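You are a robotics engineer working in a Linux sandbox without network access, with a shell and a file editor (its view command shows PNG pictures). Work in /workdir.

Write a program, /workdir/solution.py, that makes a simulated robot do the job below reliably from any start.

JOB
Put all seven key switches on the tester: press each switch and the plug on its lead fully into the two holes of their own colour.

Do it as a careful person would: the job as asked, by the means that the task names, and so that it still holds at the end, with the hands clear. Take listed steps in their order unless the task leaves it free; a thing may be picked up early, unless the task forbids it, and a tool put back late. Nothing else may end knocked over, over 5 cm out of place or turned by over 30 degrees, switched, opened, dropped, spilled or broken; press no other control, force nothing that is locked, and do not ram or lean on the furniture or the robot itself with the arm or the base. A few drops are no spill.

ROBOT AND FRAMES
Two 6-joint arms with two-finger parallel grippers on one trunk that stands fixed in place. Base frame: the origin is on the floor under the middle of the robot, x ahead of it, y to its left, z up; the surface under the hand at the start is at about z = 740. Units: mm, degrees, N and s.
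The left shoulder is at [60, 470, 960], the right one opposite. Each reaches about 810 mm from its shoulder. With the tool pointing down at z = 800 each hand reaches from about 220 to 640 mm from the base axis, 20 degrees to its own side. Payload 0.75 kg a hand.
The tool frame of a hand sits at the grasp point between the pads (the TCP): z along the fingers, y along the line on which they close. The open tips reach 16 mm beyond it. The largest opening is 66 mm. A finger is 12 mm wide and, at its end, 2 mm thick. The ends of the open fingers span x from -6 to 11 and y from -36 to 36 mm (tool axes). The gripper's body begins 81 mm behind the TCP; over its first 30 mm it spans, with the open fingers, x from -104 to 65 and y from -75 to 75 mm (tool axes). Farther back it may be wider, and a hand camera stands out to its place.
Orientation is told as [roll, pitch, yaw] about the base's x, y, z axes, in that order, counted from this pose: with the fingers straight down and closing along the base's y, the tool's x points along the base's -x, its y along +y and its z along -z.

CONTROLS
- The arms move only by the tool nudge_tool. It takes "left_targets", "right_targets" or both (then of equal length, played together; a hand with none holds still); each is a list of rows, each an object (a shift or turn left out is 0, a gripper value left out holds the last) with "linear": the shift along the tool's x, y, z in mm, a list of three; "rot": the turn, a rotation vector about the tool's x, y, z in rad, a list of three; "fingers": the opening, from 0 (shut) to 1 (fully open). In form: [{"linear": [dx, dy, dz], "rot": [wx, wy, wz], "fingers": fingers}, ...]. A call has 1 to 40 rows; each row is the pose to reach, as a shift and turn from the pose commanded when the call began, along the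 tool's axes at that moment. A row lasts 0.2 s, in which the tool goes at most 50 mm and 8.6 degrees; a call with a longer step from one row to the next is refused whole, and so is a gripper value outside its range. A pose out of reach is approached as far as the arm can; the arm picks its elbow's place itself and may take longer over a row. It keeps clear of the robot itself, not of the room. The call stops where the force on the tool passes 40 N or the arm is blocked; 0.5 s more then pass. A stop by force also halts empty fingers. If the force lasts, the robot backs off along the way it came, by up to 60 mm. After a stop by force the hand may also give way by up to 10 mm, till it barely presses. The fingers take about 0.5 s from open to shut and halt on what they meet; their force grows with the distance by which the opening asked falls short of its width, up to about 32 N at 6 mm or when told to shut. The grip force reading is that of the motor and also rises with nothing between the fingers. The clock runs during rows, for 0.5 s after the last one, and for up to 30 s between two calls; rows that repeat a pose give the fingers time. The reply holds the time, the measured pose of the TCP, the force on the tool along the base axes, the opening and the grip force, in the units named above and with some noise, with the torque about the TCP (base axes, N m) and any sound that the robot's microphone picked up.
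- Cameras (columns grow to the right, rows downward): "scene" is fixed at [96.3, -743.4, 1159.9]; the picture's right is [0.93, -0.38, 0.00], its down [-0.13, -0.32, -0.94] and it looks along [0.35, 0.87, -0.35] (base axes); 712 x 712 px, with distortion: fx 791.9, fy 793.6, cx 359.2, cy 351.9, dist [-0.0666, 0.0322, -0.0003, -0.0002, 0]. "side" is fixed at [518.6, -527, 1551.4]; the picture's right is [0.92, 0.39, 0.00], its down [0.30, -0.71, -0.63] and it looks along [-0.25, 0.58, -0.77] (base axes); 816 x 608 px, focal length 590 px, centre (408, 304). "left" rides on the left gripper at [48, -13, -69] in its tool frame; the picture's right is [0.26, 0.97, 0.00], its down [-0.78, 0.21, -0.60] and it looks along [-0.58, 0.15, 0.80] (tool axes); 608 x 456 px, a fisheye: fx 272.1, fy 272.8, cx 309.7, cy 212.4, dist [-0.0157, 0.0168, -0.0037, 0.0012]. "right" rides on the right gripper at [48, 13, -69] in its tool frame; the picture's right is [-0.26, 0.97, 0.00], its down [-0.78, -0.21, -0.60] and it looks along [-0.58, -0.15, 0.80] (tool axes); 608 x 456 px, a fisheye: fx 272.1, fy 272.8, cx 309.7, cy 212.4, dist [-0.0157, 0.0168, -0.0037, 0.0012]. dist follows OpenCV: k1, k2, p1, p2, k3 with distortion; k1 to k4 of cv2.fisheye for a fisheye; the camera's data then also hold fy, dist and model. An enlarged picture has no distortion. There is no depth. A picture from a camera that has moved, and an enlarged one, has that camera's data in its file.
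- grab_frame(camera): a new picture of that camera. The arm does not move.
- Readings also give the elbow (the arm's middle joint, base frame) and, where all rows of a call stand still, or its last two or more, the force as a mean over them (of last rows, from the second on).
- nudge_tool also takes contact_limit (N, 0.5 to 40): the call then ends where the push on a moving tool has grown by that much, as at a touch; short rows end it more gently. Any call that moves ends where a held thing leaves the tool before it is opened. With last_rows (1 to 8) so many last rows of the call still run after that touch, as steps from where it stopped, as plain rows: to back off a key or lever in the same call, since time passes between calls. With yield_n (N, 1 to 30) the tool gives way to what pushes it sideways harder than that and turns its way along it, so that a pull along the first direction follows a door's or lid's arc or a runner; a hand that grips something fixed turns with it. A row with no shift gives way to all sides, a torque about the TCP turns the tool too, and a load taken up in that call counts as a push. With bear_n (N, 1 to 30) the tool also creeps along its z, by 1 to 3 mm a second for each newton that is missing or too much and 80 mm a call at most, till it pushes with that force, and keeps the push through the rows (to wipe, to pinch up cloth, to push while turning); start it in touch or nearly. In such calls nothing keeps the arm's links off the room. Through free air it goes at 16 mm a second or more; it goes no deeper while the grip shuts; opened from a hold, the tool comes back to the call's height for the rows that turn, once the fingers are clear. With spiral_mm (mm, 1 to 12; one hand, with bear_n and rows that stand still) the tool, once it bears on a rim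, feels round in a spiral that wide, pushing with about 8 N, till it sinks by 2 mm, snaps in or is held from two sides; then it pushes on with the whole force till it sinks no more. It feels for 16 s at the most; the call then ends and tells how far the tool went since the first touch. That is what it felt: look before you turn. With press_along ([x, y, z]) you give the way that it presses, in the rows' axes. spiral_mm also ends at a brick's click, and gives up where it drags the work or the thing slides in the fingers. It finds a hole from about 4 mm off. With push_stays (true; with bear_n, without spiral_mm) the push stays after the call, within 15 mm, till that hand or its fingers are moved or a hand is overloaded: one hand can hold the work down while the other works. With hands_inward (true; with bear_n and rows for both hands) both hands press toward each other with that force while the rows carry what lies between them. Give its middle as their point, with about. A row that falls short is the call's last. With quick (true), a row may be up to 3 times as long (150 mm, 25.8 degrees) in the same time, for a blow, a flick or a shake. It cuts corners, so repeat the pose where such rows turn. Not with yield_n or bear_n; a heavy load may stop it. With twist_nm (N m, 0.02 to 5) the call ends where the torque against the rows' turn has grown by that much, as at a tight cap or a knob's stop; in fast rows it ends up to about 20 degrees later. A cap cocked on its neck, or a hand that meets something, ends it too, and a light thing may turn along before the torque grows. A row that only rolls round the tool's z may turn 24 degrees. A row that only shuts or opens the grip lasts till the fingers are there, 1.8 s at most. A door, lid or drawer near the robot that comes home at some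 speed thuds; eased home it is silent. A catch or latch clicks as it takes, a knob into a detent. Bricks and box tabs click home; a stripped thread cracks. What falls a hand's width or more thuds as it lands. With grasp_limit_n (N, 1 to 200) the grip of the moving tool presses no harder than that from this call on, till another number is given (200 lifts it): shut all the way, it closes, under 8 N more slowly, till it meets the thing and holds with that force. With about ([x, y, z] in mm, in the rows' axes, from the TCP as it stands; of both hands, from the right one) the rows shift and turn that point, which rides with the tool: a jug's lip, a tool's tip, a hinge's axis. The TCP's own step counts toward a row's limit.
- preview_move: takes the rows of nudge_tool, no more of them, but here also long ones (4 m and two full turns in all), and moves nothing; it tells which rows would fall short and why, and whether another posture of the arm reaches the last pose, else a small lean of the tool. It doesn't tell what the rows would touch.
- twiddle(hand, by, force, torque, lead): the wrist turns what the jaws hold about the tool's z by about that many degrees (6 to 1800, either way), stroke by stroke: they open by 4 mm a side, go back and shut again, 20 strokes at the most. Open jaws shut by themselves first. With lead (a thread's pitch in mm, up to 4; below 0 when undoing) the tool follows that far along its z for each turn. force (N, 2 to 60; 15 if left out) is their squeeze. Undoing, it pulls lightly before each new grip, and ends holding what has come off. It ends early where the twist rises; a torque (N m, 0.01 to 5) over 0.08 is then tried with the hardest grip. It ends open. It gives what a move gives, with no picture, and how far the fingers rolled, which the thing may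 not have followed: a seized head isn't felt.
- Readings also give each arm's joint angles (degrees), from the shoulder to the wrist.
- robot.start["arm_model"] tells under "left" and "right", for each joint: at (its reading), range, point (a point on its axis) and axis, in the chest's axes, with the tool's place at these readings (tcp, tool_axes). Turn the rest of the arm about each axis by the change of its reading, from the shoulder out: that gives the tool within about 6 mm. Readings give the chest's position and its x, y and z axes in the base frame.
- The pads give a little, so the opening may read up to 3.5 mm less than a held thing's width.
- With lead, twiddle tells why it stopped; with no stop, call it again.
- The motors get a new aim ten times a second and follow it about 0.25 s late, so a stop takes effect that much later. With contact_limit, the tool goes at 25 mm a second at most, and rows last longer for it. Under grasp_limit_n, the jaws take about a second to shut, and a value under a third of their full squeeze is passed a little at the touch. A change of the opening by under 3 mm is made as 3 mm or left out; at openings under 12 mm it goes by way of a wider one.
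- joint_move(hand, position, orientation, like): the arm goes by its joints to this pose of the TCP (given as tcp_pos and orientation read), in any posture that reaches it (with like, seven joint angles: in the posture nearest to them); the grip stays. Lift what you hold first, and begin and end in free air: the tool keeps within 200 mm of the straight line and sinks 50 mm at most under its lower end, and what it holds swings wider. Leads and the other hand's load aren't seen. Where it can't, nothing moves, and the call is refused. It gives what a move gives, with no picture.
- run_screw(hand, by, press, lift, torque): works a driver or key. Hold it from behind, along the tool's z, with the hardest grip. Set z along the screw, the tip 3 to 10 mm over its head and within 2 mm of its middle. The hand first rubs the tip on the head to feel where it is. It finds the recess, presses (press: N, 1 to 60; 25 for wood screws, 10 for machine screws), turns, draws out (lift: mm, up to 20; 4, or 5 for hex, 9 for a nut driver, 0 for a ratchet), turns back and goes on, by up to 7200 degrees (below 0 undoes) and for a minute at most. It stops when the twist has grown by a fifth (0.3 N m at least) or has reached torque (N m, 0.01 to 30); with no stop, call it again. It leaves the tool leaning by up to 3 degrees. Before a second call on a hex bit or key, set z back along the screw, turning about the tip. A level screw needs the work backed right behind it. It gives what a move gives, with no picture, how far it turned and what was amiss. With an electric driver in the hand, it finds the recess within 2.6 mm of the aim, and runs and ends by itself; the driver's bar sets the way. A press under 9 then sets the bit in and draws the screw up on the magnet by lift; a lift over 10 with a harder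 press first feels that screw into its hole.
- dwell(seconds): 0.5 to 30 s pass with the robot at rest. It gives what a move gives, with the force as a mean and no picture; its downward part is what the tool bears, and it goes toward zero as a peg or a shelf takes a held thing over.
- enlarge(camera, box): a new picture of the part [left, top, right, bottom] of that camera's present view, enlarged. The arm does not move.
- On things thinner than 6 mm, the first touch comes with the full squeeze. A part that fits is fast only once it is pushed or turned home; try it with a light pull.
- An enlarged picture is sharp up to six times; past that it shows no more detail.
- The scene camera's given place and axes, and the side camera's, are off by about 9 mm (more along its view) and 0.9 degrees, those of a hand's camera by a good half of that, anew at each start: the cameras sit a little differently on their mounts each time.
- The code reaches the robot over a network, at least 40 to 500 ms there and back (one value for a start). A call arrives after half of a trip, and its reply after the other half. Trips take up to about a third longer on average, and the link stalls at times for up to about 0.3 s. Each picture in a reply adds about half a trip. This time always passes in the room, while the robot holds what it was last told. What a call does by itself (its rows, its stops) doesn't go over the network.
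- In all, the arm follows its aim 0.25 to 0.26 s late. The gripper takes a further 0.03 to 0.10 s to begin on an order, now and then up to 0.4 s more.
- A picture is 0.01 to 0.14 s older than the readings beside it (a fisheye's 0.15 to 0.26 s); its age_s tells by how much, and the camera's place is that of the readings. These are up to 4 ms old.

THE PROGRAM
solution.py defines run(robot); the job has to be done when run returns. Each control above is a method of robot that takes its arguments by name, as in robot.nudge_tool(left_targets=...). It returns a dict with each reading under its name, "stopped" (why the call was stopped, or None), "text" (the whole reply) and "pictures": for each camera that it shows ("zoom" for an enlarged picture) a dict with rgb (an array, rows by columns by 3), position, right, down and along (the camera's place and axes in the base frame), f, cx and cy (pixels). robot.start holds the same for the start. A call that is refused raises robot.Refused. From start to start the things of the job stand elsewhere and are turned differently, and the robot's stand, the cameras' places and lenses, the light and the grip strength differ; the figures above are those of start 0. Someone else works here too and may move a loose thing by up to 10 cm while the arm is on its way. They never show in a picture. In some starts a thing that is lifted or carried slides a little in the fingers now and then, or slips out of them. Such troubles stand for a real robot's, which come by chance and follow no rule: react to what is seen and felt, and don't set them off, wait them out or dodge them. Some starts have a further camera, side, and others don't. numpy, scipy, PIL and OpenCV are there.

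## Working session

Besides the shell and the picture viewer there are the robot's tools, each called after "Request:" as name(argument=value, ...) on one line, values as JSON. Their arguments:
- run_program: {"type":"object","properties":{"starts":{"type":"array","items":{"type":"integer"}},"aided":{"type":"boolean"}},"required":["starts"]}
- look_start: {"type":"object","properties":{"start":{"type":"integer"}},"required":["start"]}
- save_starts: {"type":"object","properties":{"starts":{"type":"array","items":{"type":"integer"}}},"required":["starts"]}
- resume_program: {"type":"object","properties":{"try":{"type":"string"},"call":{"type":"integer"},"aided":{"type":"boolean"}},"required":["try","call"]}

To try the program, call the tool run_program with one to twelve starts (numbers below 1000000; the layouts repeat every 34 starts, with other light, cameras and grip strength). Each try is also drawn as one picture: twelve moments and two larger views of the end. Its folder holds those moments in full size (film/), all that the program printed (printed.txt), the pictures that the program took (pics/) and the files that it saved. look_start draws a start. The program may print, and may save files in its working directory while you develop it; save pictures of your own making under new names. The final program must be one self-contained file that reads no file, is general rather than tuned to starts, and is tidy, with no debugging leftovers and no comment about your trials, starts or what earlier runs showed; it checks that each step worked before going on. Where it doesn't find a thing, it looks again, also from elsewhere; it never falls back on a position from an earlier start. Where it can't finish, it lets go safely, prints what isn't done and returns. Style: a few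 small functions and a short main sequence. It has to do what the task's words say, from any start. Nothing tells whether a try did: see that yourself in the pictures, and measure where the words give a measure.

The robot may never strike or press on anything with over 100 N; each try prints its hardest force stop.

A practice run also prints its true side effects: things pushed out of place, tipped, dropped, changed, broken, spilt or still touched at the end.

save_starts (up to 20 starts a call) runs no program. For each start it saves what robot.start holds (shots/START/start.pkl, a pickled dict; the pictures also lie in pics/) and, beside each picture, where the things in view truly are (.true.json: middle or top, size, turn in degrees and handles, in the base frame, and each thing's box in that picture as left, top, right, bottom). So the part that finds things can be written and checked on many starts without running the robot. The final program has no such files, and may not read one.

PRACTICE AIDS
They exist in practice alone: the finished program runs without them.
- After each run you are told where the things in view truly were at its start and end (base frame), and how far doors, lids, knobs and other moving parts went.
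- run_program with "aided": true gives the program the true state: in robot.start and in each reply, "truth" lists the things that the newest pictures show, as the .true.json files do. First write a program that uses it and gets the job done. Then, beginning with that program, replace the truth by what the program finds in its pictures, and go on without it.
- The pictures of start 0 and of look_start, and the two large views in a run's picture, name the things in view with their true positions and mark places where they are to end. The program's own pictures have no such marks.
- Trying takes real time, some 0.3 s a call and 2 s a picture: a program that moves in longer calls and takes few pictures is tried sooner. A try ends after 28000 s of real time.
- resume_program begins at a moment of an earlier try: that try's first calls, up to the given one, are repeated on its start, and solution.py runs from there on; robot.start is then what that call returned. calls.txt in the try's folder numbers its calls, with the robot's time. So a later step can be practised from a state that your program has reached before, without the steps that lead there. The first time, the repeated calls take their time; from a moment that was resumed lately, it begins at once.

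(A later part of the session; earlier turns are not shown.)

```bash
cd /workdir && cat src/g_job.py
```

```text
# ---------------------------------------------------------------- looking

def block(frame, xs, ys, zs):
    return apply(frame, list(product(xs, ys, zs)))


def level(frame):
    return flat(*frame[:3, 3], heading(frame))


def lookout(arm, back, out, height, pitch):
    """A hand's pose over the table: so far before the tester's face and so far out to the arm's own side."""
    tester, y = arm.known.tester(), out * np.sign(arm.chain.points[1, 1])
    x = tester[0, 3] - (y - tester[1, 3]) * tester[1, 0] - back
    return shift(x, y, TABLE + height) @ hand(0, pitch)


def find_tester(arm):
    """Search the table for the tester, from one place after another."""
    grid = np.array(list(product(range(340, 660, 8), range(-260, 260, 10), range(-18, 19, 3))))
    poses = shift(z=TABLE + HOLE_HEIGHT) @ from_twist(np.insert(grid, [2, 2, 2], 0, axis=1))

    def sighted():
        fit = arm.sight_tester(view, 120)
        return fit.agree > .45 and fit.agree * fit.count > 120

    for out, pitch in ((130, 38), (200, 45), (130, 30)):
        arm.follow(shift(300, out * np.sign(arm.chain.points[1, 1]), 1030) @ hand(0, pitch), opening=OPEN)
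        view = arm.look(block(shift(0, arm.tool()[1, 3], TABLE), (400, 600), (-300, 300), (0, 70)))
        if arm.known.cover[0, 0] < 100 and sighted():
            return
        arm.known.state[:3] = grid[tester_score(view, inv(arm.camera()) @ poses).argmax()]
        arm.known.doubt_tester(30)
        if sighted():
            return
    raise Trouble('the tester was not found')


def fit_part(arm, view, colour, kind, prior, spread):
    """Fit a part near its expected pose; the result is in base axes."""
    camera = arm.camera()
    start = inv(camera) @ prior

    def outline(frame):
        edges = part_outline(view, frame, colour, kind)
        return restricted(edges, lambda points: arm.in_sight(apply(camera @ frame, points)))

    rough = search(lambda poses: part_score(view, poses, view.tint(colour), kind), start, spread, 6, 200)[0]
    fit = max((refine(view, first, start, spread, outline, (10, 6, 3, 3)) for first in (start, rough)),
              key=lambda f: f.agree)
    return fit._replace(pose=camera @ fit.pose)


def spot_parts(arm, region, colours):
    """Candidates (colour, kind, score, pose) for the parts that lie in this region of the table."""
    view, known = arm.look(region), arm.known
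    arm.sight_tester(view, 25)
    camera = arm.camera()
    xs, ys = (np.arange(low - 20, high + 20, 2) for low, high in zip(region.min(0)[:2], region.max(0)[:2]))
    ground = np.dstack(np.meshgrid(xs, ys, TABLE + 9.))
    boxes = [(TESTER_BOX, known.tester())] + [(SHAPES[key[1]].box, known.seat(*key)) for key in known.seated]
    free = ~np.any([behind_box(*box, ground, camera[:3, 3], 4) for box in boxes], 0)
    return [(colour, *found) for colour in colours for found in lying_parts(view, camera, colour, ground, free)]


def choose_parts(candidates, wanted, least):
    """The likeliest poses of the wanted parts, no two in one spot.  White comes last, since all noses are pale."""
    parts, missing = {}, (least, None)
    for colour in sorted(STATIONS, key='white'.__eq__):
        reach = {'switch': (0, 15, 30) if colour == 'white' else (0,), 'plug': (0,)}
        taken = np.vstack([np.zeros(3), *(block(frame, reach[kind], (0,), (0,)) for (_, kind), frame in parts.items())])
        switches, plugs = ([missing] + [found[2:] for found in candidates if found[:2] == (colour, kind) in wanted
                                        and norm(taken - found[3][:3, 3], axis=1).min() > 14] for kind in SHAPES)
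        pairs = [(a, b) for a, b in product(switches, plugs)
                 if a is missing or b is missing or norm((a[1] - b[1])[:3, 3]) > 14]
        best = max(pairs, key=lambda pair: pair[0][0] + pair[1][0])
        parts.update({(colour, kind): found[1] for kind, found in zip(SHAPES, best) if found is not missing})
    return parts


def survey(arms):
    """Where the loose parts lie.  Where one is missing, the arms look again from other places."""
    wanted, candidates, parts = PARTS - set(arms[0].known.seated), [], {}
    for ahead, aside, height, least in ((0, 0, 320, .95), (70, 40, 280, .95), (-30, -40, 260, .65)):
        if set(parts) == wanted:
            break
        for arm in arms:
            for back, out, depth, half in ((230, 140, 10, 165), (170, 420, 110, 200)):
                target = lookout(arm, back - ahead, out + aside + RANDOM.uniform(-15, 15), height, 12)
                arm.follow(target, opening=OPEN, pace=35)
                region = block(shift(target[0, 3] + back, target[1, 3], TABLE), (-290, depth), (-half, half), (0,))
                candidates += spot_parts(arm, region, {colour for colour, _ in wanted})
        parts = choose_parts(candidates, wanted, least)
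    return parts


# ---------------------------------------------------------------- planning

PITCHES, ROLLS = np.arange(-20, 41, 5), np.arange(-25, 26, 5)
MATE = {'switch': 'plug', 'plug': 'switch'}
MATE_SIDE = {'switch': -1, 'plug': 1}
Move = namedtuple('Move', 'cost arm colour kind pitch roll place')


def grasp(kind, pitch):
    """The tool, in a lying part's frame, with the fingertips just over the table."""
    rotation = hand(0, pitch)
    lowest = apply(rotation, [FINGER['heel'], FINGER['toe']])[:, 2].min()
    height = {'switch': 2.5, 'plug': 1.2}[kind] - SHAPES[kind].half[2] - lowest
    middle = rotation[:3, :3] @ [3.3, 0, 0]
    ahead = middle[0] + (height + middle[2]) * np.tan(np.radians(pitch))
    return shift({'switch': -1, 'plug': -4}[kind] - ahead, 0, height) @ rotation


def jaws(kind):
    return 2 * SHAPES[kind].half[1] + 16


def hand_points(opening):
    """Points on the fingers' edges and on the gripper's underside, in tool axes."""
    edges = [along(at[tip], at[root], 7, 0) for at in (finger(-1, opening), finger(1, opening))
             for tip, root in (('outer toe', 'outer front'), ('outer heel', 'outer back'))]
    return np.vstack(edges + [block(np.eye(4), np.linspace(-104, 65, 7), (-75, 0, 75), (-81,))])


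def clearance(points, seated):
    """How far points in the tester's frame are from the tester, and from the seated parts or the room under them."""
    ys = np.arange(-400., 400)
    aside = np.min([np.abs(ys - STATIONS[colour] - HOLE_SIDE[kind]) - SHAPES[kind].half[1]
                    for colour, kind in seated] + [0 * ys + 99], 0)
    parts = np.max([np.interp(points[..., 1], ys, aside), -40 - points[..., 0], points[..., 2] - 10], 0)
    return np.minimum(np.maximum(TESTER_BOX[0] - points, points - TESTER_BOX[1]).max(-1), parts)


def effort(arm, kind, frames, seated=()):
    """How hard it is to hold a part in each of these frames at each pitch; over 1 cannot be done."""
    tools = frames[..., None, :, :] @ np.array([grasp(kind, pitch) for pitch in PITCHES])
    points = apply(inv(arm.known.tester()) @ tools, hand_points(jaws(kind)))
    return np.maximum(arm.strain(tools), (7 - clearance(points, {*seated, *arm.known.seated}).min(-1)) / 6).clip(min=0)


def seating(arm, colour, kind):
    """For each pitch, the effort of holding a part in its seat once those to its left are filled, and the best roll."""
    frames = arm.known.seat(colour, kind) @ turn_each('x', ROLLS)
    filled = [key for key in PARTS if STATIONS[key[0]] > STATIONS[colour]]
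    efforts = effort(arm, kind, frames, filled) + 2 * (PITCHES < 5)
    best = (efforts + .012 * np.abs(ROLLS)[:, None]).argmin(0)
    return efforts[best, np.arange(len(PITCHES))], ROLLS[best]


def direct_move(arms, colour, kind, frame):
    """The easiest way to take a part from where it lies to its seat."""
    moves = []
    for arm in arms:
        efforts, rolls = seating(arm, colour, kind)
        costs = np.maximum(efforts, effort(arm, kind, level(frame))) + arm.shunned[colour, kind]
        moves += [Move(cost, arm, colour, kind, pitch, roll, None) for cost, pitch, roll in zip(costs, PITCHES, rolls)]
    return min(moves, key=lambda move: move.cost + .008 * abs(move.pitch - 22) + (move.cost >= 1))


def beside(kind):
    """Where a part's mate comes to lie, in the part's frame."""
    return shift(0, 58 * MATE_SIDE[kind], SHAPES[MATE[kind]].half[2] - SHAPES[kind].half[2])


def footprint(ends):
    """Points (x, y) along a switch, its lead and its plug, given one or both of the ends' poses by kind."""
    kind, first = next(iter(ends.items()))
    second = ends.get(MATE[kind], first @ beside(kind))
    corners = np.vstack([block(first, (-20, -125), (0,), (0,)), block(second, (-125, -20), (0,), (0,))])
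    share, powers = np.linspace(0, 1, 15)[:, None], np.arange(4)
    lead = (share ** powers * (1 - share) ** (3 - powers) * (1, 3, 3, 1)) @ corners
    bodies = [block(frame, np.linspace(-10, SHAPES[name].tip, 5), (0,), (0,))
              for name, frame in ((kind, first), (MATE[kind], second))]
    return np.vstack([lead, *bodies])[:, :2]


def footprints(parts):
    return {colour: footprint({kind: frame for (c, kind), frame in parts.items() if c == colour})
            for colour in STATIONS if any(colour == key[0] for key in parts)}


def lane(known, colour):
    """Points (x, y) over the piece of table on which a station's plug and lead come to lie."""
    return block(known.seat(colour, 'switch'), np.linspace(-110, 20, 10), np.linspace(-85, 0, 7), (0,))[:, :2]


def gap(points, others):
    """For each set of points, how near it comes to the others."""
    return cKDTree(others).query(points, distance_upper_bound=80)[0].min(-1).clip(max=80)


def table_bounds(known, parts):
    """Corners (x, y) of a piece of the table that is sure to be there, judged by what stands on it."""
    points = np.vstack([*footprints(parts).values(), block(known.tester(), (0,), (-310, 310), (0,))[:, :2]])
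    return np.array([points.min(0) - (5, 110), points.max(0) + 110])


class Places:
    """The poses in which a switch can be laid on the table with its lead and plug, and what each is good for."""

    CLEAR, EASY, NEVER = 26, .88, 9

    def __init__(self, arms, parts):
        self.arms, self.parts, self.prints, known = arms, parts, footprints(parts), arms[0].known
        xs, ys = np.arange(known.table[0, 0] + 60, 620, 20), np.arange(*known.table[:, 1], 20)
        frames = from_twist([(x, y, TABLE + SHAPES['switch'].half[2], 0, 0, yaw)
                             for yaw, x, y in product(range(-40, 41, 20), xs, ys)])
        points = apply(frames, np.pad(footprint({'switch': np.eye(4)}), ((0, 0), (0, 1))))
        local, points = apply(inv(known.tester()), points), points[..., :2]
        taken = np.vstack([(0, 0), *footprints({key: known.seat(*key) for key in known.seated}).values()])
        fits = ((points > known.table[0]) & (points < known.table[1])).all((1, 2)) & (gap(points, taken) > self.CLEAR)
        fits &= ((local[..., 0] < -25) | (np.abs(local[..., 1]) > 350)).all(1) & (local[..., 0] < 90).all(1)
        self.points, self.frames = points[fits], {'switch': frames[fits], 'plug': frames[fits] @ beside('switch')}
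        self.efforts = {kind: np.array([effort(arm, kind, self.frames[kind]) for arm in arms]) for kind in SHAPES}

    def shifts(self, colour, reserved):
        """How many more shifts a switch needs before it can be seated: from each place, and from where it lies."""
        frame = self.parts.get((colour, 'switch'), np.eye(4))
        here = [[effort(arm, 'switch', level(frame)) < 1] for arm in self.arms]
        easy = np.concatenate([self.efforts['switch'] < self.EASY, here], 1)
        free = np.append(gap(self.points, reserved) > self.CLEAR, False)
        able = np.array([seating(arm, colour, 'switch')[0] < .97 for arm in self.arms])
        counts = np.full(len(free), self.NEVER)
        for count in range(4):
            counts[(easy & able[:, None]).any((0, 2)) & (counts > count)] = count
            able = easy[:, free & (counts == count)].any(1)
        return counts[:-1], counts[-1]

    def costs(self, colour, reserved, advance):
        """What speaks against laying a set in each place."""
        known, points, spots = self.arms[0].known, self.points, self.frames['switch'][:, :2, 3]
        lanes = [lane(known, other) for other in self.prints if STATIONS[other] > STATIONS[colour]]
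        others = [self.prints[other] for other in self.prints if other != colour]
        gaps = np.array([gap(points, taken) for taken in (*others, reserved)])
        shifts, now = self.shifts(colour, reserved)
        costs = 1.5 * shifts + 20 * advance * (shifts >= now)
        costs += 3 * (gaps[:-1] < self.CLEAR).sum(0) + 100 * (gaps[-1] < self.CLEAR)
        costs += .6 * ramp(-gaps.min(0), -55, -self.CLEAR) + .3 * np.abs(self.frames['switch'][:, 1, 0])
        costs += .4 * np.min([np.maximum(efforts, seating(arm, colour, 'switch')[0]).min(1)
                              for arm, efforts in zip(self.arms, self.efforts['switch'])], 0).clip(max=1)
        if lanes:
            costs += (gap(points, np.vstack(lanes)) < self.CLEAR) + .6 * ramp(-np.abs(points[..., 1]).min(1), -140, -70)
        return costs + sum(3 * (norm(spots - spot, axis=1) < 30) for spot in known.tried[colour])

    def move(self, colour, reserved, advance=False, depth=0):
        """The best way to lay a set down off the reserved points, or first to shift a set that is in the way."""
        costs, options = self.costs(colour, reserved, advance), []
        for kind in [kind for kind in SHAPES if (colour, kind) in self.parts]:
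            for arm, efforts in zip(self.arms, self.efforts[kind]):
                hard = np.maximum(efforts, effort(arm, kind, level(self.parts[colour, kind])))
                total = costs[:, None] + np.where(hard > 1, 100 * hard, .5 * hard) + .004 * np.abs(PITCHES - 20)
                total += 5 * arm.shunned[colour, kind] + 7 * (kind == 'plug')
                spot, pitch = np.unravel_index(total.argmin(), total.shape)
                options.append((Move(total.min(), arm, colour, kind, PITCHES[pitch], 0, self.frames[kind][spot]), spot))
        move, spot = min(options, key=lambda option: option[0].cost)
        if move.cost > 150:
            raise Trouble(f'there is no way to shift the {colour} set')
        for other, points in self.prints.items():
            if other != colour and depth < 3 and gap(self.points[spot], points) < self.CLEAR:
                return self.move(other, np.vstack([reserved, self.points[spot]]), False, depth + 1)
        move.arm.known.tried[colour].append(self.frames['switch'][spot, :2, 3])
        return move


def completion(arms, parts, done):
    """The move that seats the mate of a seated part; if that cannot be taken, the seated part's move is done anew."""
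    mate = done.colour, MATE[done.kind]
    move = direct_move(arms, *mate, parts[mate]) if mate in parts else None
    return move if move and move.cost < 1.2 else done


def next_move(arms, parts):
    """The stations are filled from left to right, since a plug comes to lie to the right of its switch.
< truncated lines 277-288 >
...s.shifts(other, reserved)[1] == Places.NEVER:
            return places.move(other, nowhere, True)
    for other in others:
        if gap(reserved, places.prints[other]) < 20:
            return places.move(other, reserved)
    move = direct_move(arms, colour, 'switch', parts[colour, 'switch']) if (colour, 'switch') in parts else None
    return move if move and move.cost < 1 else places.move(colour, nowhere, True)


# ---------------------------------------------------------------- handling

def locate(move, frame):
    """Come down over a lying part and find its pose, in two looks from nearer and nearer."""
    arm, colour, kind = move.arm, move.colour, move.kind
    hold, shape, spread = grasp(kind, move.pitch), SHAPES[kind], (6, 6, 3, 12, 8, 8)
    route = [shift(z=130) @ level(frame) @ hold]
    for height, room in ((60, 30), (24, 20)):
        arm.follow(*route, shift(z=height) @ level(frame) @ hold, opening=jaws(kind))
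        view = arm.look(block(frame, (-6 - room, shape.tip - 12 + room), (-room, room), (-12, 14)))
        fit = fit_part(arm, view, colour, kind, frame, spread)
        if fit.agree < .6 and route:
            fit = max(fit, *(fit_part(arm, view, colour, kind, frame @ lean, (9, 9, 5, 20, 15, 20))
                             for lean in turn_each('y', (-25, 0, 25, 50))), key=lambda f: f.agree)
        if fit.agree < .5:
            raise Trouble(f'the {colour} {kind} is not where it was')
        frame, route, spread = fit.pose, [], (3, 3, 2, 8, 5, 4)
    return frame


def take(move, frame, rise=0, slack=1):
    """Come down on a part whose pose is known and shut the fingers; tells whether they hold it."""
    arm, hold = move.arm, shift(z=rise) @ grasp(move.kind, move.pitch)
    arm.follow(shift(z=5) @ frame @ hold)
    for _ in range(3):
        arm.follow(frame @ hold)
        if norm((arm.tool() - frame @ hold)[:3, 3]) < 1.5:
            break
    held = shift(*(inv(arm.tool()) @ frame)[:3, 3] * [1, 0, 1]) @ pose(inv(hold)[:3, :3])
    arm.grip(0)
    arm.kind, arm.held = move.kind, held
    return -4 < arm.opening - 2 * SHAPES[move.kind].half[1] < slack


def draw_aside(move, frame, mate):
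    """Draw a part, by an end that is free, away from the mate on or against which it lies."""
    arm, spot = move.arm, level(frame @ shift({'switch': 19, 'plug': -3}[move.kind]))
    arm.follow(shift(z=30) @ spot @ grasp(move.kind, move.pitch), opening=jaws(move.kind))
    take(move, spot)
    away = shift(*-42 * np.sign((inv(spot) @ mate)[1, 3]) * spot[:3, 1])
    arm.follow(shift(z=12) @ arm.tool(), shift(z=12) @ away @ arm.tool(), shift(z=3) @ away @ arm.tool(), pace=8)
    let_go(arm)


def crowded(move, frame, parts):
    """Whether another set lies where the fingers close."""
    between_jaws = block(frame, (-9, 0, 9), np.linspace(-.5, .5, 7) * jaws(move.kind), (0,))[:, :2]
    return any(gap(between_jaws, points) < 12 for colour, points in footprints(parts).items() if colour != move.colour)


def pick(move, parts):
    """Take a part off the table, higher up where a lead may be caught with it; or else free it first."""
    frame, mate = locate(move, parts[move.colour, move.kind]), (move.colour, MATE[move.kind])
    if np.abs(frame[2, 1:3]).max() > np.cos(np.radians(18)):
        if not crowded(move, frame, parts) and take(move, level(frame), slack=-.3):
            return
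        move.arm.grip(jaws(move.kind))
        if take(move, level(frame), rise=SHAPES[move.kind].half[2] / 2):
            return
        let_go(move.arm)
    draw_aside(move, frame, parts.get(mate, move.arm.known.seat(*mate)))
    raise Trouble(f'the {move.colour} {move.kind} did not lie free')


def aloft(arm, frame):
    """The tool's pose for a carried part: high up, it is tilted and rolled where that helps the arm to reach."""
    angles = ramp(frame[2, 3] - TABLE, 75, 200) * np.array([0, -10, -20, -30])
    leans = np.array([turn('XY', [roll, tilt]) for roll in angles for tilt in angles])
    tools = frame @ leans @ inv(arm.held)
    return arm.drawn_in(tools[np.argmin(np.maximum(norm(arm.wrist(tools), axis=1), 560))], 580)


def carry(arm, end, roll, aside):
    """Lift the held part till its mate hangs free, and come down so that the mate lies down beside it."""
    def over(frame, steps, roll):
        base = flat(*frame[:2, 3], TABLE, heading(frame))
        return [aloft(arm, base @ shift(x, y * MATE_SIDE[arm.kind], z) @ turn('x', roll)) for x, y, z in steps]

    lift = over(arm.tool() @ arm.held, [(0, 15, 110), (25, 30, 190), (10, 30, 290)], 0)
    arm.follow(shift(z=35) @ arm.tool(), *lift, pace=20)
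    arm.follow(*over(end, [(20, aside, 290), (52, aside, 270), (52, aside, 255)], roll), pace=20)
    descent = [(52, aside, 205), (0, .4 * aside, 145), (-10, 0, 75), (0, 0, end[2, 3] - TABLE + 6)]
    arm.follow(*over(end, descent, roll), pace=12)


def let_go(arm):
    """Unload the arm, open the fingers a little and rise."""
    arm.ease()
    arm.grip(min(arm.opening + 12, OPEN))
    arm.held = None
    arm.follow(shift(-4, 0, 30) @ arm.tool(), shift(-10, 0, 90) @ arm.tool(), pace=15)


def lay_down(arm, frame):
    target, arm.held = frame @ inv(arm.held), None
    for _ in range(2):
        arm.follow(target, pace=5)
    let_go(arm)


def hole(move):
    """The mouth of the move's hole."""
    return move.arm.known.seat(move.colour, move.kind) @ shift(SHAPES[move.kind].seat)


def entering(move, depth, side=0., height=0.):
    """The part's pose with its tip so deep in the hole, and so far off its axis."""
    return hole(move) @ shift(depth - SHAPES[move.kind].tip, side, height) @ turn('x', move.roll)


def tip(move):
    """The held part's tip: its depth in the hole, and how far it is off the axis."""
    return (inv(hole(move)) @ move.arm.tool() @ move.arm.held @ shift(SHAPES[move.kind].tip))[:3, 3]


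def in_hole(move, depth):
    return tip(move)[0] > depth and norm(tip(move)[1:]) < 1.8


def sight_station(move):
    """Look at the station with the open hand, from a little above where it works."""
    arm = move.arm
    target = shift(-15, 0, 85) @ entering(move, 10) @ grasp(move.kind, move.pitch)
    arm.follow(*[shift(z=60) @ target] * int(norm((target - arm.tool())[:3, 3]) > 80), target, opening=OPEN, pace=35)
    view = arm.look(block(hole(move), (-45, 25), (-100, 100), (-30, 36)))
    if arm.sight_tester(view).agree < .45:
        raise Trouble('the tester is not where it was')
    return view


def sight_held(move, spread):
    """Look at the held part and the tester together."""
    arm, frame = move.arm, move.arm.tool() @ move.arm.held
    panels, body = block(hole(move), (0,), (-70, 70), (-30, 40)), block(frame, (-22, 12), (-14, 14), (-14, 14))
    view = arm.look(np.vstack([panels, body]))
    fit = fit_part(arm, view, move.colour, move.kind, frame, spread)
    if fit.agree < .5:
        raise Trouble(f'the {move.colour} {move.kind} is not seen in the fingers')
    arm.held = inv(arm.tool()) @ fit.pose
    fit = arm.sight_tester(view)
    if fit.agree < .25 and fit.count > 50:
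        raise Trouble('the tester is not where it was')


def push(move, depth, force):
    """Head for a depth in the hole, with this force along it."""
    arm = move.arm
    arm.press(entering(move, depth) @ inv(arm.held), (arm.tool() @ arm.held)[:3, 3], force * hole(move)[:3, 0])


def press_home(move):
    """Press the held part along its hole, ever harder, and once more after its snap; tells whether it went home."""
    arm, length = move.arm, SHAPES[move.kind].tip - SHAPES[move.kind].seat
    for force in (6, 11, 16, 20, 24, 28):
        if not in_hole(move, 1.8) or tip(move)[0] > length + 5 or norm(arm.force) > 33:
            break
        push(move, min(tip(move)[0] + 3, length), force)
        if arm.snapped:
            push(move, length, max(force, 18))
            return True
    return in_hole(move, length - 1.5) and norm(arm.force) > 18


def insert(move):
    """Feel the held part into its hole and press it home."""
    arm, bias, jams = move.arm, np.zeros(2), 0

    def go(depth, side, height, pace=25):
        arm.follow(entering(move, depth, side, height) @ inv(arm.held), pace=pace)

    for attempt in range(16):
        for depth, height, spread in ((-13, 3, (3, .7, 3, 1.5, 8, 2)), (-5, 0, (1.5, .5, 1.5, .7, 4, .7))):
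            go(depth, bias[0], bias[1] + height)
            if attempt % 4 == 0:
                sight_held(move, spread)
        go(1.5, *bias, 1.5)
        bias = np.clip(bias - .35 * tip(move)[1:], -3, 3)
        for depth, least in ((4, -1.5), (7, .8)):
            if in_hole(move, least):
                go(depth, *bias, 1)
        if press_home(move):
            return
        jams += norm(arm.force) > 28
        go(-8, 0, 0 if in_hole(move, 1) else 4, 3)
        if jams == 2:
            break
    raise Trouble(f'the {move.colour} {move.kind} did not go in')


def shortfall(move):
    """How far a part stands out of its seat; None where it is not in its hole."""
    view, home = sight_station(move), move.arm.known.seat(move.colour, move.kind) @ turn('x', move.roll)
    fit = fit_part(move.arm, view, move.colour, move.kind, home, (2.5, .2, .2, 8, .7, .7))
    if fit.agree < .55:
        fit = max(fit, fit_part(move.arm, view, move.colour, move.kind, home @ shift(-6), (4, 1, 1.5, 20, 5, 3)),
                  key=lambda f: f.agree)
    depth, *aside = (inv(hole(move)) @ fit.pose @ shift(SHAPES[move.kind].tip))[:3, 3]
    return -(inv(home) @ fit.pose)[0, 3] if fit.agree > .35 and depth > 0 and norm(aside) < 4 else None


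def regrip(move, short):
    """Take hold of a part that is in its hole."""
    move.arm.grip(jaws(move.kind))
    return take(move, move.arm.known.seat(move.colour, move.kind) @ shift(-short) @ turn('x', move.roll))


def inspect(move):
    """Note whether a part is in its hole, and press it in again while it stands out."""
    arm, key = move.arm, (move.colour, move.kind)
    for allowed in (1, 1.6, 2.5):
        short = shortfall(move)
        if short is None:
            arm.known.seated.pop(key, None)
            return
        arm.known.seated[key] = move
        if short < allowed:
            return
        if regrip(move, short) and not press_home(move):
            insert(move)
        let_go(arm)
    raise Trouble(f'the {move.colour} {move.kind} stands out of its hole')


def pull_out(move):
    """Draw a seated part out of its hole again."""
    arm = move.arm
    arm.known.unchecked.append(move)
    if not regrip(move, 0):
        raise Trouble(f'the {move.colour} {move.kind} was not taken hold of')
    del arm.known.seated[move.colour, move.kind]
    arm.shunned.clear()
    for force in (8, 14, 20, 26, 30):
        if tip(move)[0] > 4:
            push(move, tip(move)[0] - 5, -force)
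    arm.follow(entering(move, -13) @ inv(arm.held), pace=3)


def swing(move, parts):
    """How far to the side of its place a part is brought, for its mate to land there.  A switch goes wider from
    the time when its plug is seen to lie too far to the left, as it does when the set has been turned over."""
    known, colour = move.arm.known, move.colour
    if move.kind == 'plug':
        return 65
    switch = parts.get((colour, 'switch'), known.seat(colour, 'switch'))
    offset = 55 + (inv(switch) @ parts.get((colour, 'plug'), switch @ shift(y=-25)))[1, 3]
    if abs(offset) > 22:
        known.wider[colour] = np.clip(known.wider[colour] + np.clip(offset, -30, 60), 0, 90)
    return known.wider[colour] + (28 + .9 * move.roll if move.place is None else 52)


def perform(move, parts):
    """Take a part from where it is and press it home, or lay it down elsewhere."""
    arm, known, key = move.arm, move.arm.known, (move.colour, move.kind)
    arm.shunned[key] += .1 + .2 * ramp(-np.abs(PITCHES - move.pitch), -25, 0)
    if move.place is None:
        sight_station(move)
    if key not in known.seated:
        pick(move, parts)
    else:
        pull_out(move)
        if move.kind == 'plug':
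            return clear_hand(arm)
    end = entering(move, -13) if move.place is None else move.place
    if (move.colour, MATE[move.kind]) in known.seated:
        rise = {'switch': 70, 'plug': 30}[move.kind]
        arm.follow(shift(-5, 0, rise) @ arm.tool(), shift(-12, 0, rise - 24) @ end @ inv(arm.held), pace=12)
    else:
        carry(arm, end, move.roll, swing(move, parts))
    if move.place is None:
        known.unchecked.append(move)
        insert(move)
        let_go(arm)
    else:
        lay_down(arm, end)
    arm.shunned.pop(key, None)


def withdraw(arm):
    rest = lookout(arm, 170, 420, 320, 12)
    if norm((rest - arm.tool())[:3, 3]) > 40:
        arm.follow(shift(z=max(0, 930 - arm.tool()[2, 3])) @ arm.tool(), rest, opening=OPEN, pace=35)


def clear_hand(arm):
    """Set down whatever the hand still holds, away from the tester, and withdraw."""
    if arm.held is not None and arm.opening > 6:
        tester, shape = arm.known.tester(), SHAPES[arm.kind]
        away = shift(*tester[:3, 0] * min(0, -25 - (inv(tester) @ arm.tool() @ arm.held)[0, 3] - shape.tip))
        arm.ease()
        arm.follow(away @ arm.tool(), pace=5)
        frame = arm.tool() @ arm.held
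        lay_down(arm, flat(*frame[:2, 3], TABLE + shape.half[2] + 1, heading(frame)))
    arm.held = None
    withdraw(arm)
    if arm.joints[4] < 0:
        arm.anchor(arm.joints_for(arm.tool(), arm.first))


# ---------------------------------------------------------------- the job

def take_bearings(arms):
    for arm in arms:
        clear_hand(arm)
    for arm in arms:
        find_tester(arm)
        withdraw(arm)


def inspect_unchecked(arms):
    unchecked = arms[0].known.unchecked
    while unchecked:
        withdraw(next(arm for arm in arms if arm is not unchecked[0].arm))
        inspect(unchecked[0])
        unchecked.pop(0)
    for arm in arms:
        withdraw(arm)


def step(arms):
    """Check the last move, look at the table and make the next one; tells whether the job is done."""
    known = arms[0].known
    inspect_unchecked(arms)
    if set(known.seated) == PARTS:
        known.unchecked = sorted(known.seated.values(), key=lambda move: move.arm.side)
        inspect_unchecked(arms)
        return set(known.seated) == PARTS
    parts = survey(arms)
    perform(next_move(arms, parts), parts)
    return False


def run(robot):
    known, lost = Knowledge(), True
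    arms = [Arm(robot, side, known) for side in ('left', 'right')]
    for _ in range(60):
        try:
            if lost:
                take_bearings(arms)
            lost = False
            if step(arms):
                return
        except (Trouble, robot.Refused) as trouble:
            print(trouble)
            lost = True
    for arm in arms:
        with suppress(Trouble, robot.Refused):
            clear_hand(arm)
    undone = PARTS - set(known.seated) | {(move.colour, move.kind) for move in known.unchecked}
    print('Not done:', ', '.join(map(' '.join, sorted(undone))) or 'the last check')
```

```bash
cd /workdir && sed -n 270,292p src/g_job.py && cat dev/hooks.py dev/log.py && python3 dev/build.py dev/hooks.py dev/log.py && rm -rf runs/03[0-5]_*/pics && du -sh runs && free -m
```

```text
    mate = done.colour, MATE[done.kind]
    move = direct_move(arms, *mate, parts[mate]) if mate in parts else None
    return move if move and move.cost < 1.2 else done


def next_move(arms, parts):
    """The stations are filled from left to right, since a plug comes to lie to the right of its switch.
    A set that has to change hands does so before the last place that both hands reach is covered."""
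    known, nowhere = arms[0].known, np.zeros((1, 2))
    for (colour, kind), done in known.seated.items():
        if (colour, MATE[kind]) not in known.seated:
            return completion(arms, parts, done)
    if not parts:
        raise Trouble('the remaining parts were not found')
    known.table = table_bounds(known, parts) if known.table is None else known.table
    colour, *others = footprints(parts)
    places, reserved = Places(arms, parts), lane(known, colour)
    for other in others:
        if places.shifts(other, nowhere)[1] < places.shifts(other, reserved)[1] == Places.NEVER:
            return places.move(other, nowhere, True)
    for other in others:
        if gap(reserved, places.prints[other]) < 20:
            return places.move(other, reserved)


# ================= development hooks
import pickle as _pk, time as _tm
np.set_printoptions(precision=2, suppress=True, linewidth=200)
_N = [0]
_refine = refine
def _draw(view, fit, outline, tag):
    im = getattr(view, 'im', None)
    if im is None:
        im = view.im = np.ascontiguousarray(view.rgb[:, :, ::-1].astype(np.uint8)); _N[0] += 1; view.n = _N[0]
    for p, _, _, _ in outline:
        for u in view.project(apply(fit.pose, p)):
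            if view.inside(u): cv2.circle(im, tuple(np.round(u * 16).astype(int).tolist()), 14, (255, 0, 255), -1, cv2.LINE_AA, 4)
    view.rows = getattr(view, 'rows', 0) + 1
    cv2.putText(im, '%s %.2f %d' % (tag, fit.agree, fit.count), (4, 14 * view.rows), 0, .45, (0, 255, 255))
    cv2.imwrite('fit_%03d.jpg' % view.n, im)
def refine(view, start, prior, spread, outline, reaches):
    import sys
    fit = _refine(view, start, prior, spread, outline, reaches)
    tag = sys._getframe(1).f_code.co_name
    _draw(view, fit, outline(fit.pose), tag)
    if VERBOSE: print('   fit', view.n, tag, 'agree %.2f n %d' % (fit.agree, fit.count), 'cam move', to_twist(prior @ inv(fit.pose)), 'model move', to_twist(inv(prior) @ fit.pose))
    return fit
VERBOSE = True
def peek(robot, p, half, cam='scene'):
    c = robot.start['pictures'][cam] if cam in robot.start.get('pictures', {}) else dict(position=np.array([96.3, -743.4, 1159.9]), right=[.9267, -.3759, 0], down=[-.1302, -.3211, -.9381], along=[.3526, .8693, -.3465], f=791.9, cx=359.2, cy=351.9)
    q = np.array([c['right'], c['down'], c['along']]) @ (np.array(p) - c['position'])
    u = q[:2] / q[2] * c['f'] + [c['cx'], c['cy']]; h = half * c['f'] / q[2]
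    b = np.clip([u[0] - h, u[1] - h, u[0] + h, u[1] + h], 0, 712 if cam == 'scene' else 608)
    im = robot.enlarge(camera=cam, box=[int(x) for x in b])['pictures']['zoom']['rgb']
    _N[0] += 1; cv2.imwrite('fit_%03d.jpg' % _N[0], im[:, :, ::-1])
_send = Arm.send
_read = Arm.read
SENDLOG = False
def _r(self, reply):
    self.reply = reply; _read(self, reply)
Arm.read = _r

# ================= logging hooks
import sys as _sys, builtins as _bi
VERBOSE = False
_LOG = open('log.txt', 'w')
_ROBOT = [None]; _ARMS = []
def L(*a):
    _bi.print(*a, file=_LOG); _LOG.flush()
def print(*a):
    _bi.print(*a); L('PRINT', *a)
_CALLS = [0]
class _Wrap:
    def __init__(s, r): s._r = r
    def __getattr__(s, n):
        v = getattr(s._r, n)
        if n in ('start', 'Refused'): return v
        def call(*a, **k):
            _CALLS[0] += 1
            rep = v(*a, **k)
            _NOW[0] = rep.get('time_s', _NOW[0])
            txt = rep.get('text', '')
            if 'snap' in txt: _SN[0] = 1
            for line in txt.split('\n'):
                if 'heard' in line or 'out of reach' in line or (rep.get('stopped') and 'stopped' in line.lower()): L('      ~', _CALLS[0], line[:200])
            return rep
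        return call
_NOW = [0.]
def _P(f): return '(%.0f %.0f %.0f | %.0f)' % (*f[:3, 3], heading(f))
def _wrap(name, before=None, after=None):
    f = globals()[name]
    def g(*a, **k):
        if before: before(*a, **k)
        r = f(*a, **k)
        if after: after(r, *a, **k)
        return r
    globals()[name] = g
def _T(): return '[c%d t%.0f f%d]' % (_CALLS[0], _NOW[0], _N[0])
def _goal(m): return m.arm.known.seat(m.colour, m.kind) if m.place is None else m.place
def _mv(m, arms, parts):
    if (m.colour, m.kind) not in parts: L(_T(), 'REDO'); parts = {**parts, (m.colour, m.kind): _goal(m)}
    L(_T(), 'MOVE', m.arm.side, m.colour, m.kind, 'p%d cost %.2f' % (m.pitch, m.cost), _P(parts[m.colour, m.kind]), 'HOME' if m.place is None else 'to', _P(_goal(m)), 'roll %.0f' % m.roll)
    _pk.dump(dict(parts=parts, seated=set(arms[0].known.seated), state=arms[0].known.state, table=arms[0].known.table), open('plan_%03d.pkl' % _CALLS[0], 'wb'))
_wrap('next_move', after=_mv)
_wrap('survey', after=lambda r, arms, *a: L(_T(), 'survey', len(r), 'missing', sorted(PARTS - set(r) - set(arms[0].known.seated)), 'tester', arms[0].known.state[:3]))
_wrap('fit_part', after=lambda r, arm, view, colour, kind, prior, spread: L('    fit_part f%d' % view.n, 'agree %.2f' % r.agree, to_twist(inv(prior) @ r.pose)))
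_wrap('take', after=lambda r, m, frame, rise=0, slack=1: L(_T(), '  picked; opening', m.arm.opening, 'rise', rise, 'off', (grasp(m.kind, m.pitch) @ m.arm.held)[:3, 3], 'force', m.arm.force))
_wrap('carry', after=lambda r, arm, *a: L(_T(), '  carried; opening', arm.opening))
_SN = [0]
_wrap('insert', before=lambda m: _SN.__setitem__(0, 0), after=lambda r, m: L(_T(), '  inserted; snapped', bool(_SN[0])))
_wrap('shortfall', after=lambda r, m: L(_T(), '  shortfall', m.colour, m.kind, r if r is None else '%.2f' % r))
_wrap('press_home', after=lambda r, m: L(_T(), '  REPRESS', r) if _sys._getframe(2).f_code.co_name == 'inspect' else None)
_wrap('locate', after=lambda r, m, f: L(_T(), '  located; tilt %.0f' % np.degrees(np.arccos(np.abs(r[2, 1:3]).max())), 'off', to_twist(inv(f) @ r)))
_wrap('let_go', after=lambda r, arm: L(_T(), '  let go'))
for _n in ('follow', 'press'):
    def _mk(n):
        f = getattr(Arm, n)
        def g(self, *a, **k):
            fr = _sys._getframe(1); name = fr.f_code.co_name
            try: return f(self, *a, **k)
            finally:
                if name in ('go', 'push', 'pull_out'):
                    L('      c%d' % _CALLS[0], n, 'tip', tip(fr.f_locals['move']), 'F', self.force, 'op', self.opening)
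        setattr(Arm, n, g)
    _mk(_n)
_run = run
def run(robot):
    _ROBOT[0] = _Wrap(robot)
    try: _run(_ROBOT[0])
    except Exception:
        import traceback; L(traceback.format_exc()); raise
    L(_T(), 'END')
_SIGHTS = []
_learn = Knowledge.learn
def _l(self, predict, fit):
    arm = _sys._getframe(1).f_locals['self']
    before, _c = self.expect(predict); _m = to_twist(inv(before) @ fit.pose); _nis = _m @ inv(_c + fit.cover) @ _m
    if _nis > 40: L('    surprise f%d %.0f' % (_N[0], _nis), _sys._getframe(2).f_code.co_name, _m)
    _learn(self, predict, fit)
    _SIGHTS.append(dict(side=arm.side, joints=arm.joints.copy(), pose=fit.pose, cover=fit.cover, agree=fit.agree, count=fit.count, mount=arm.mount, nominal=arm.nominal, chain=arm.chain.__dict__, load=arm.held is not None, prior=before, caller=_sys._getframe(2).f_code.co_name, call=_CALLS[0]))
    _pk.dump(_SIGHTS, open('sights.pkl', 'wb'))
    if _sys._getframe(2).f_code.co_name in ('sight_held', 'sight_station'): L('    sight f%d' % _N[0], 'agree %.2f n %d' % (fit.agree, fit.count), 'tool moved', (inv(predict(self.state)) @ inv(arm.mount) - inv(before) @ inv(arm.mount))[:3, 3])
Knowledge.learn = _l
_wrap('swing', after=lambda r, m, parts: L(_T(), '  wider', m.arm.known.wider[m.colour]) if m.arm.known.wider[m.colour] else None)
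1.8G	runs
               total        used        free      shared  buff/cache   available
Mem:            3984         381        3363          13         505        3602
Swap:              0           0           0
```

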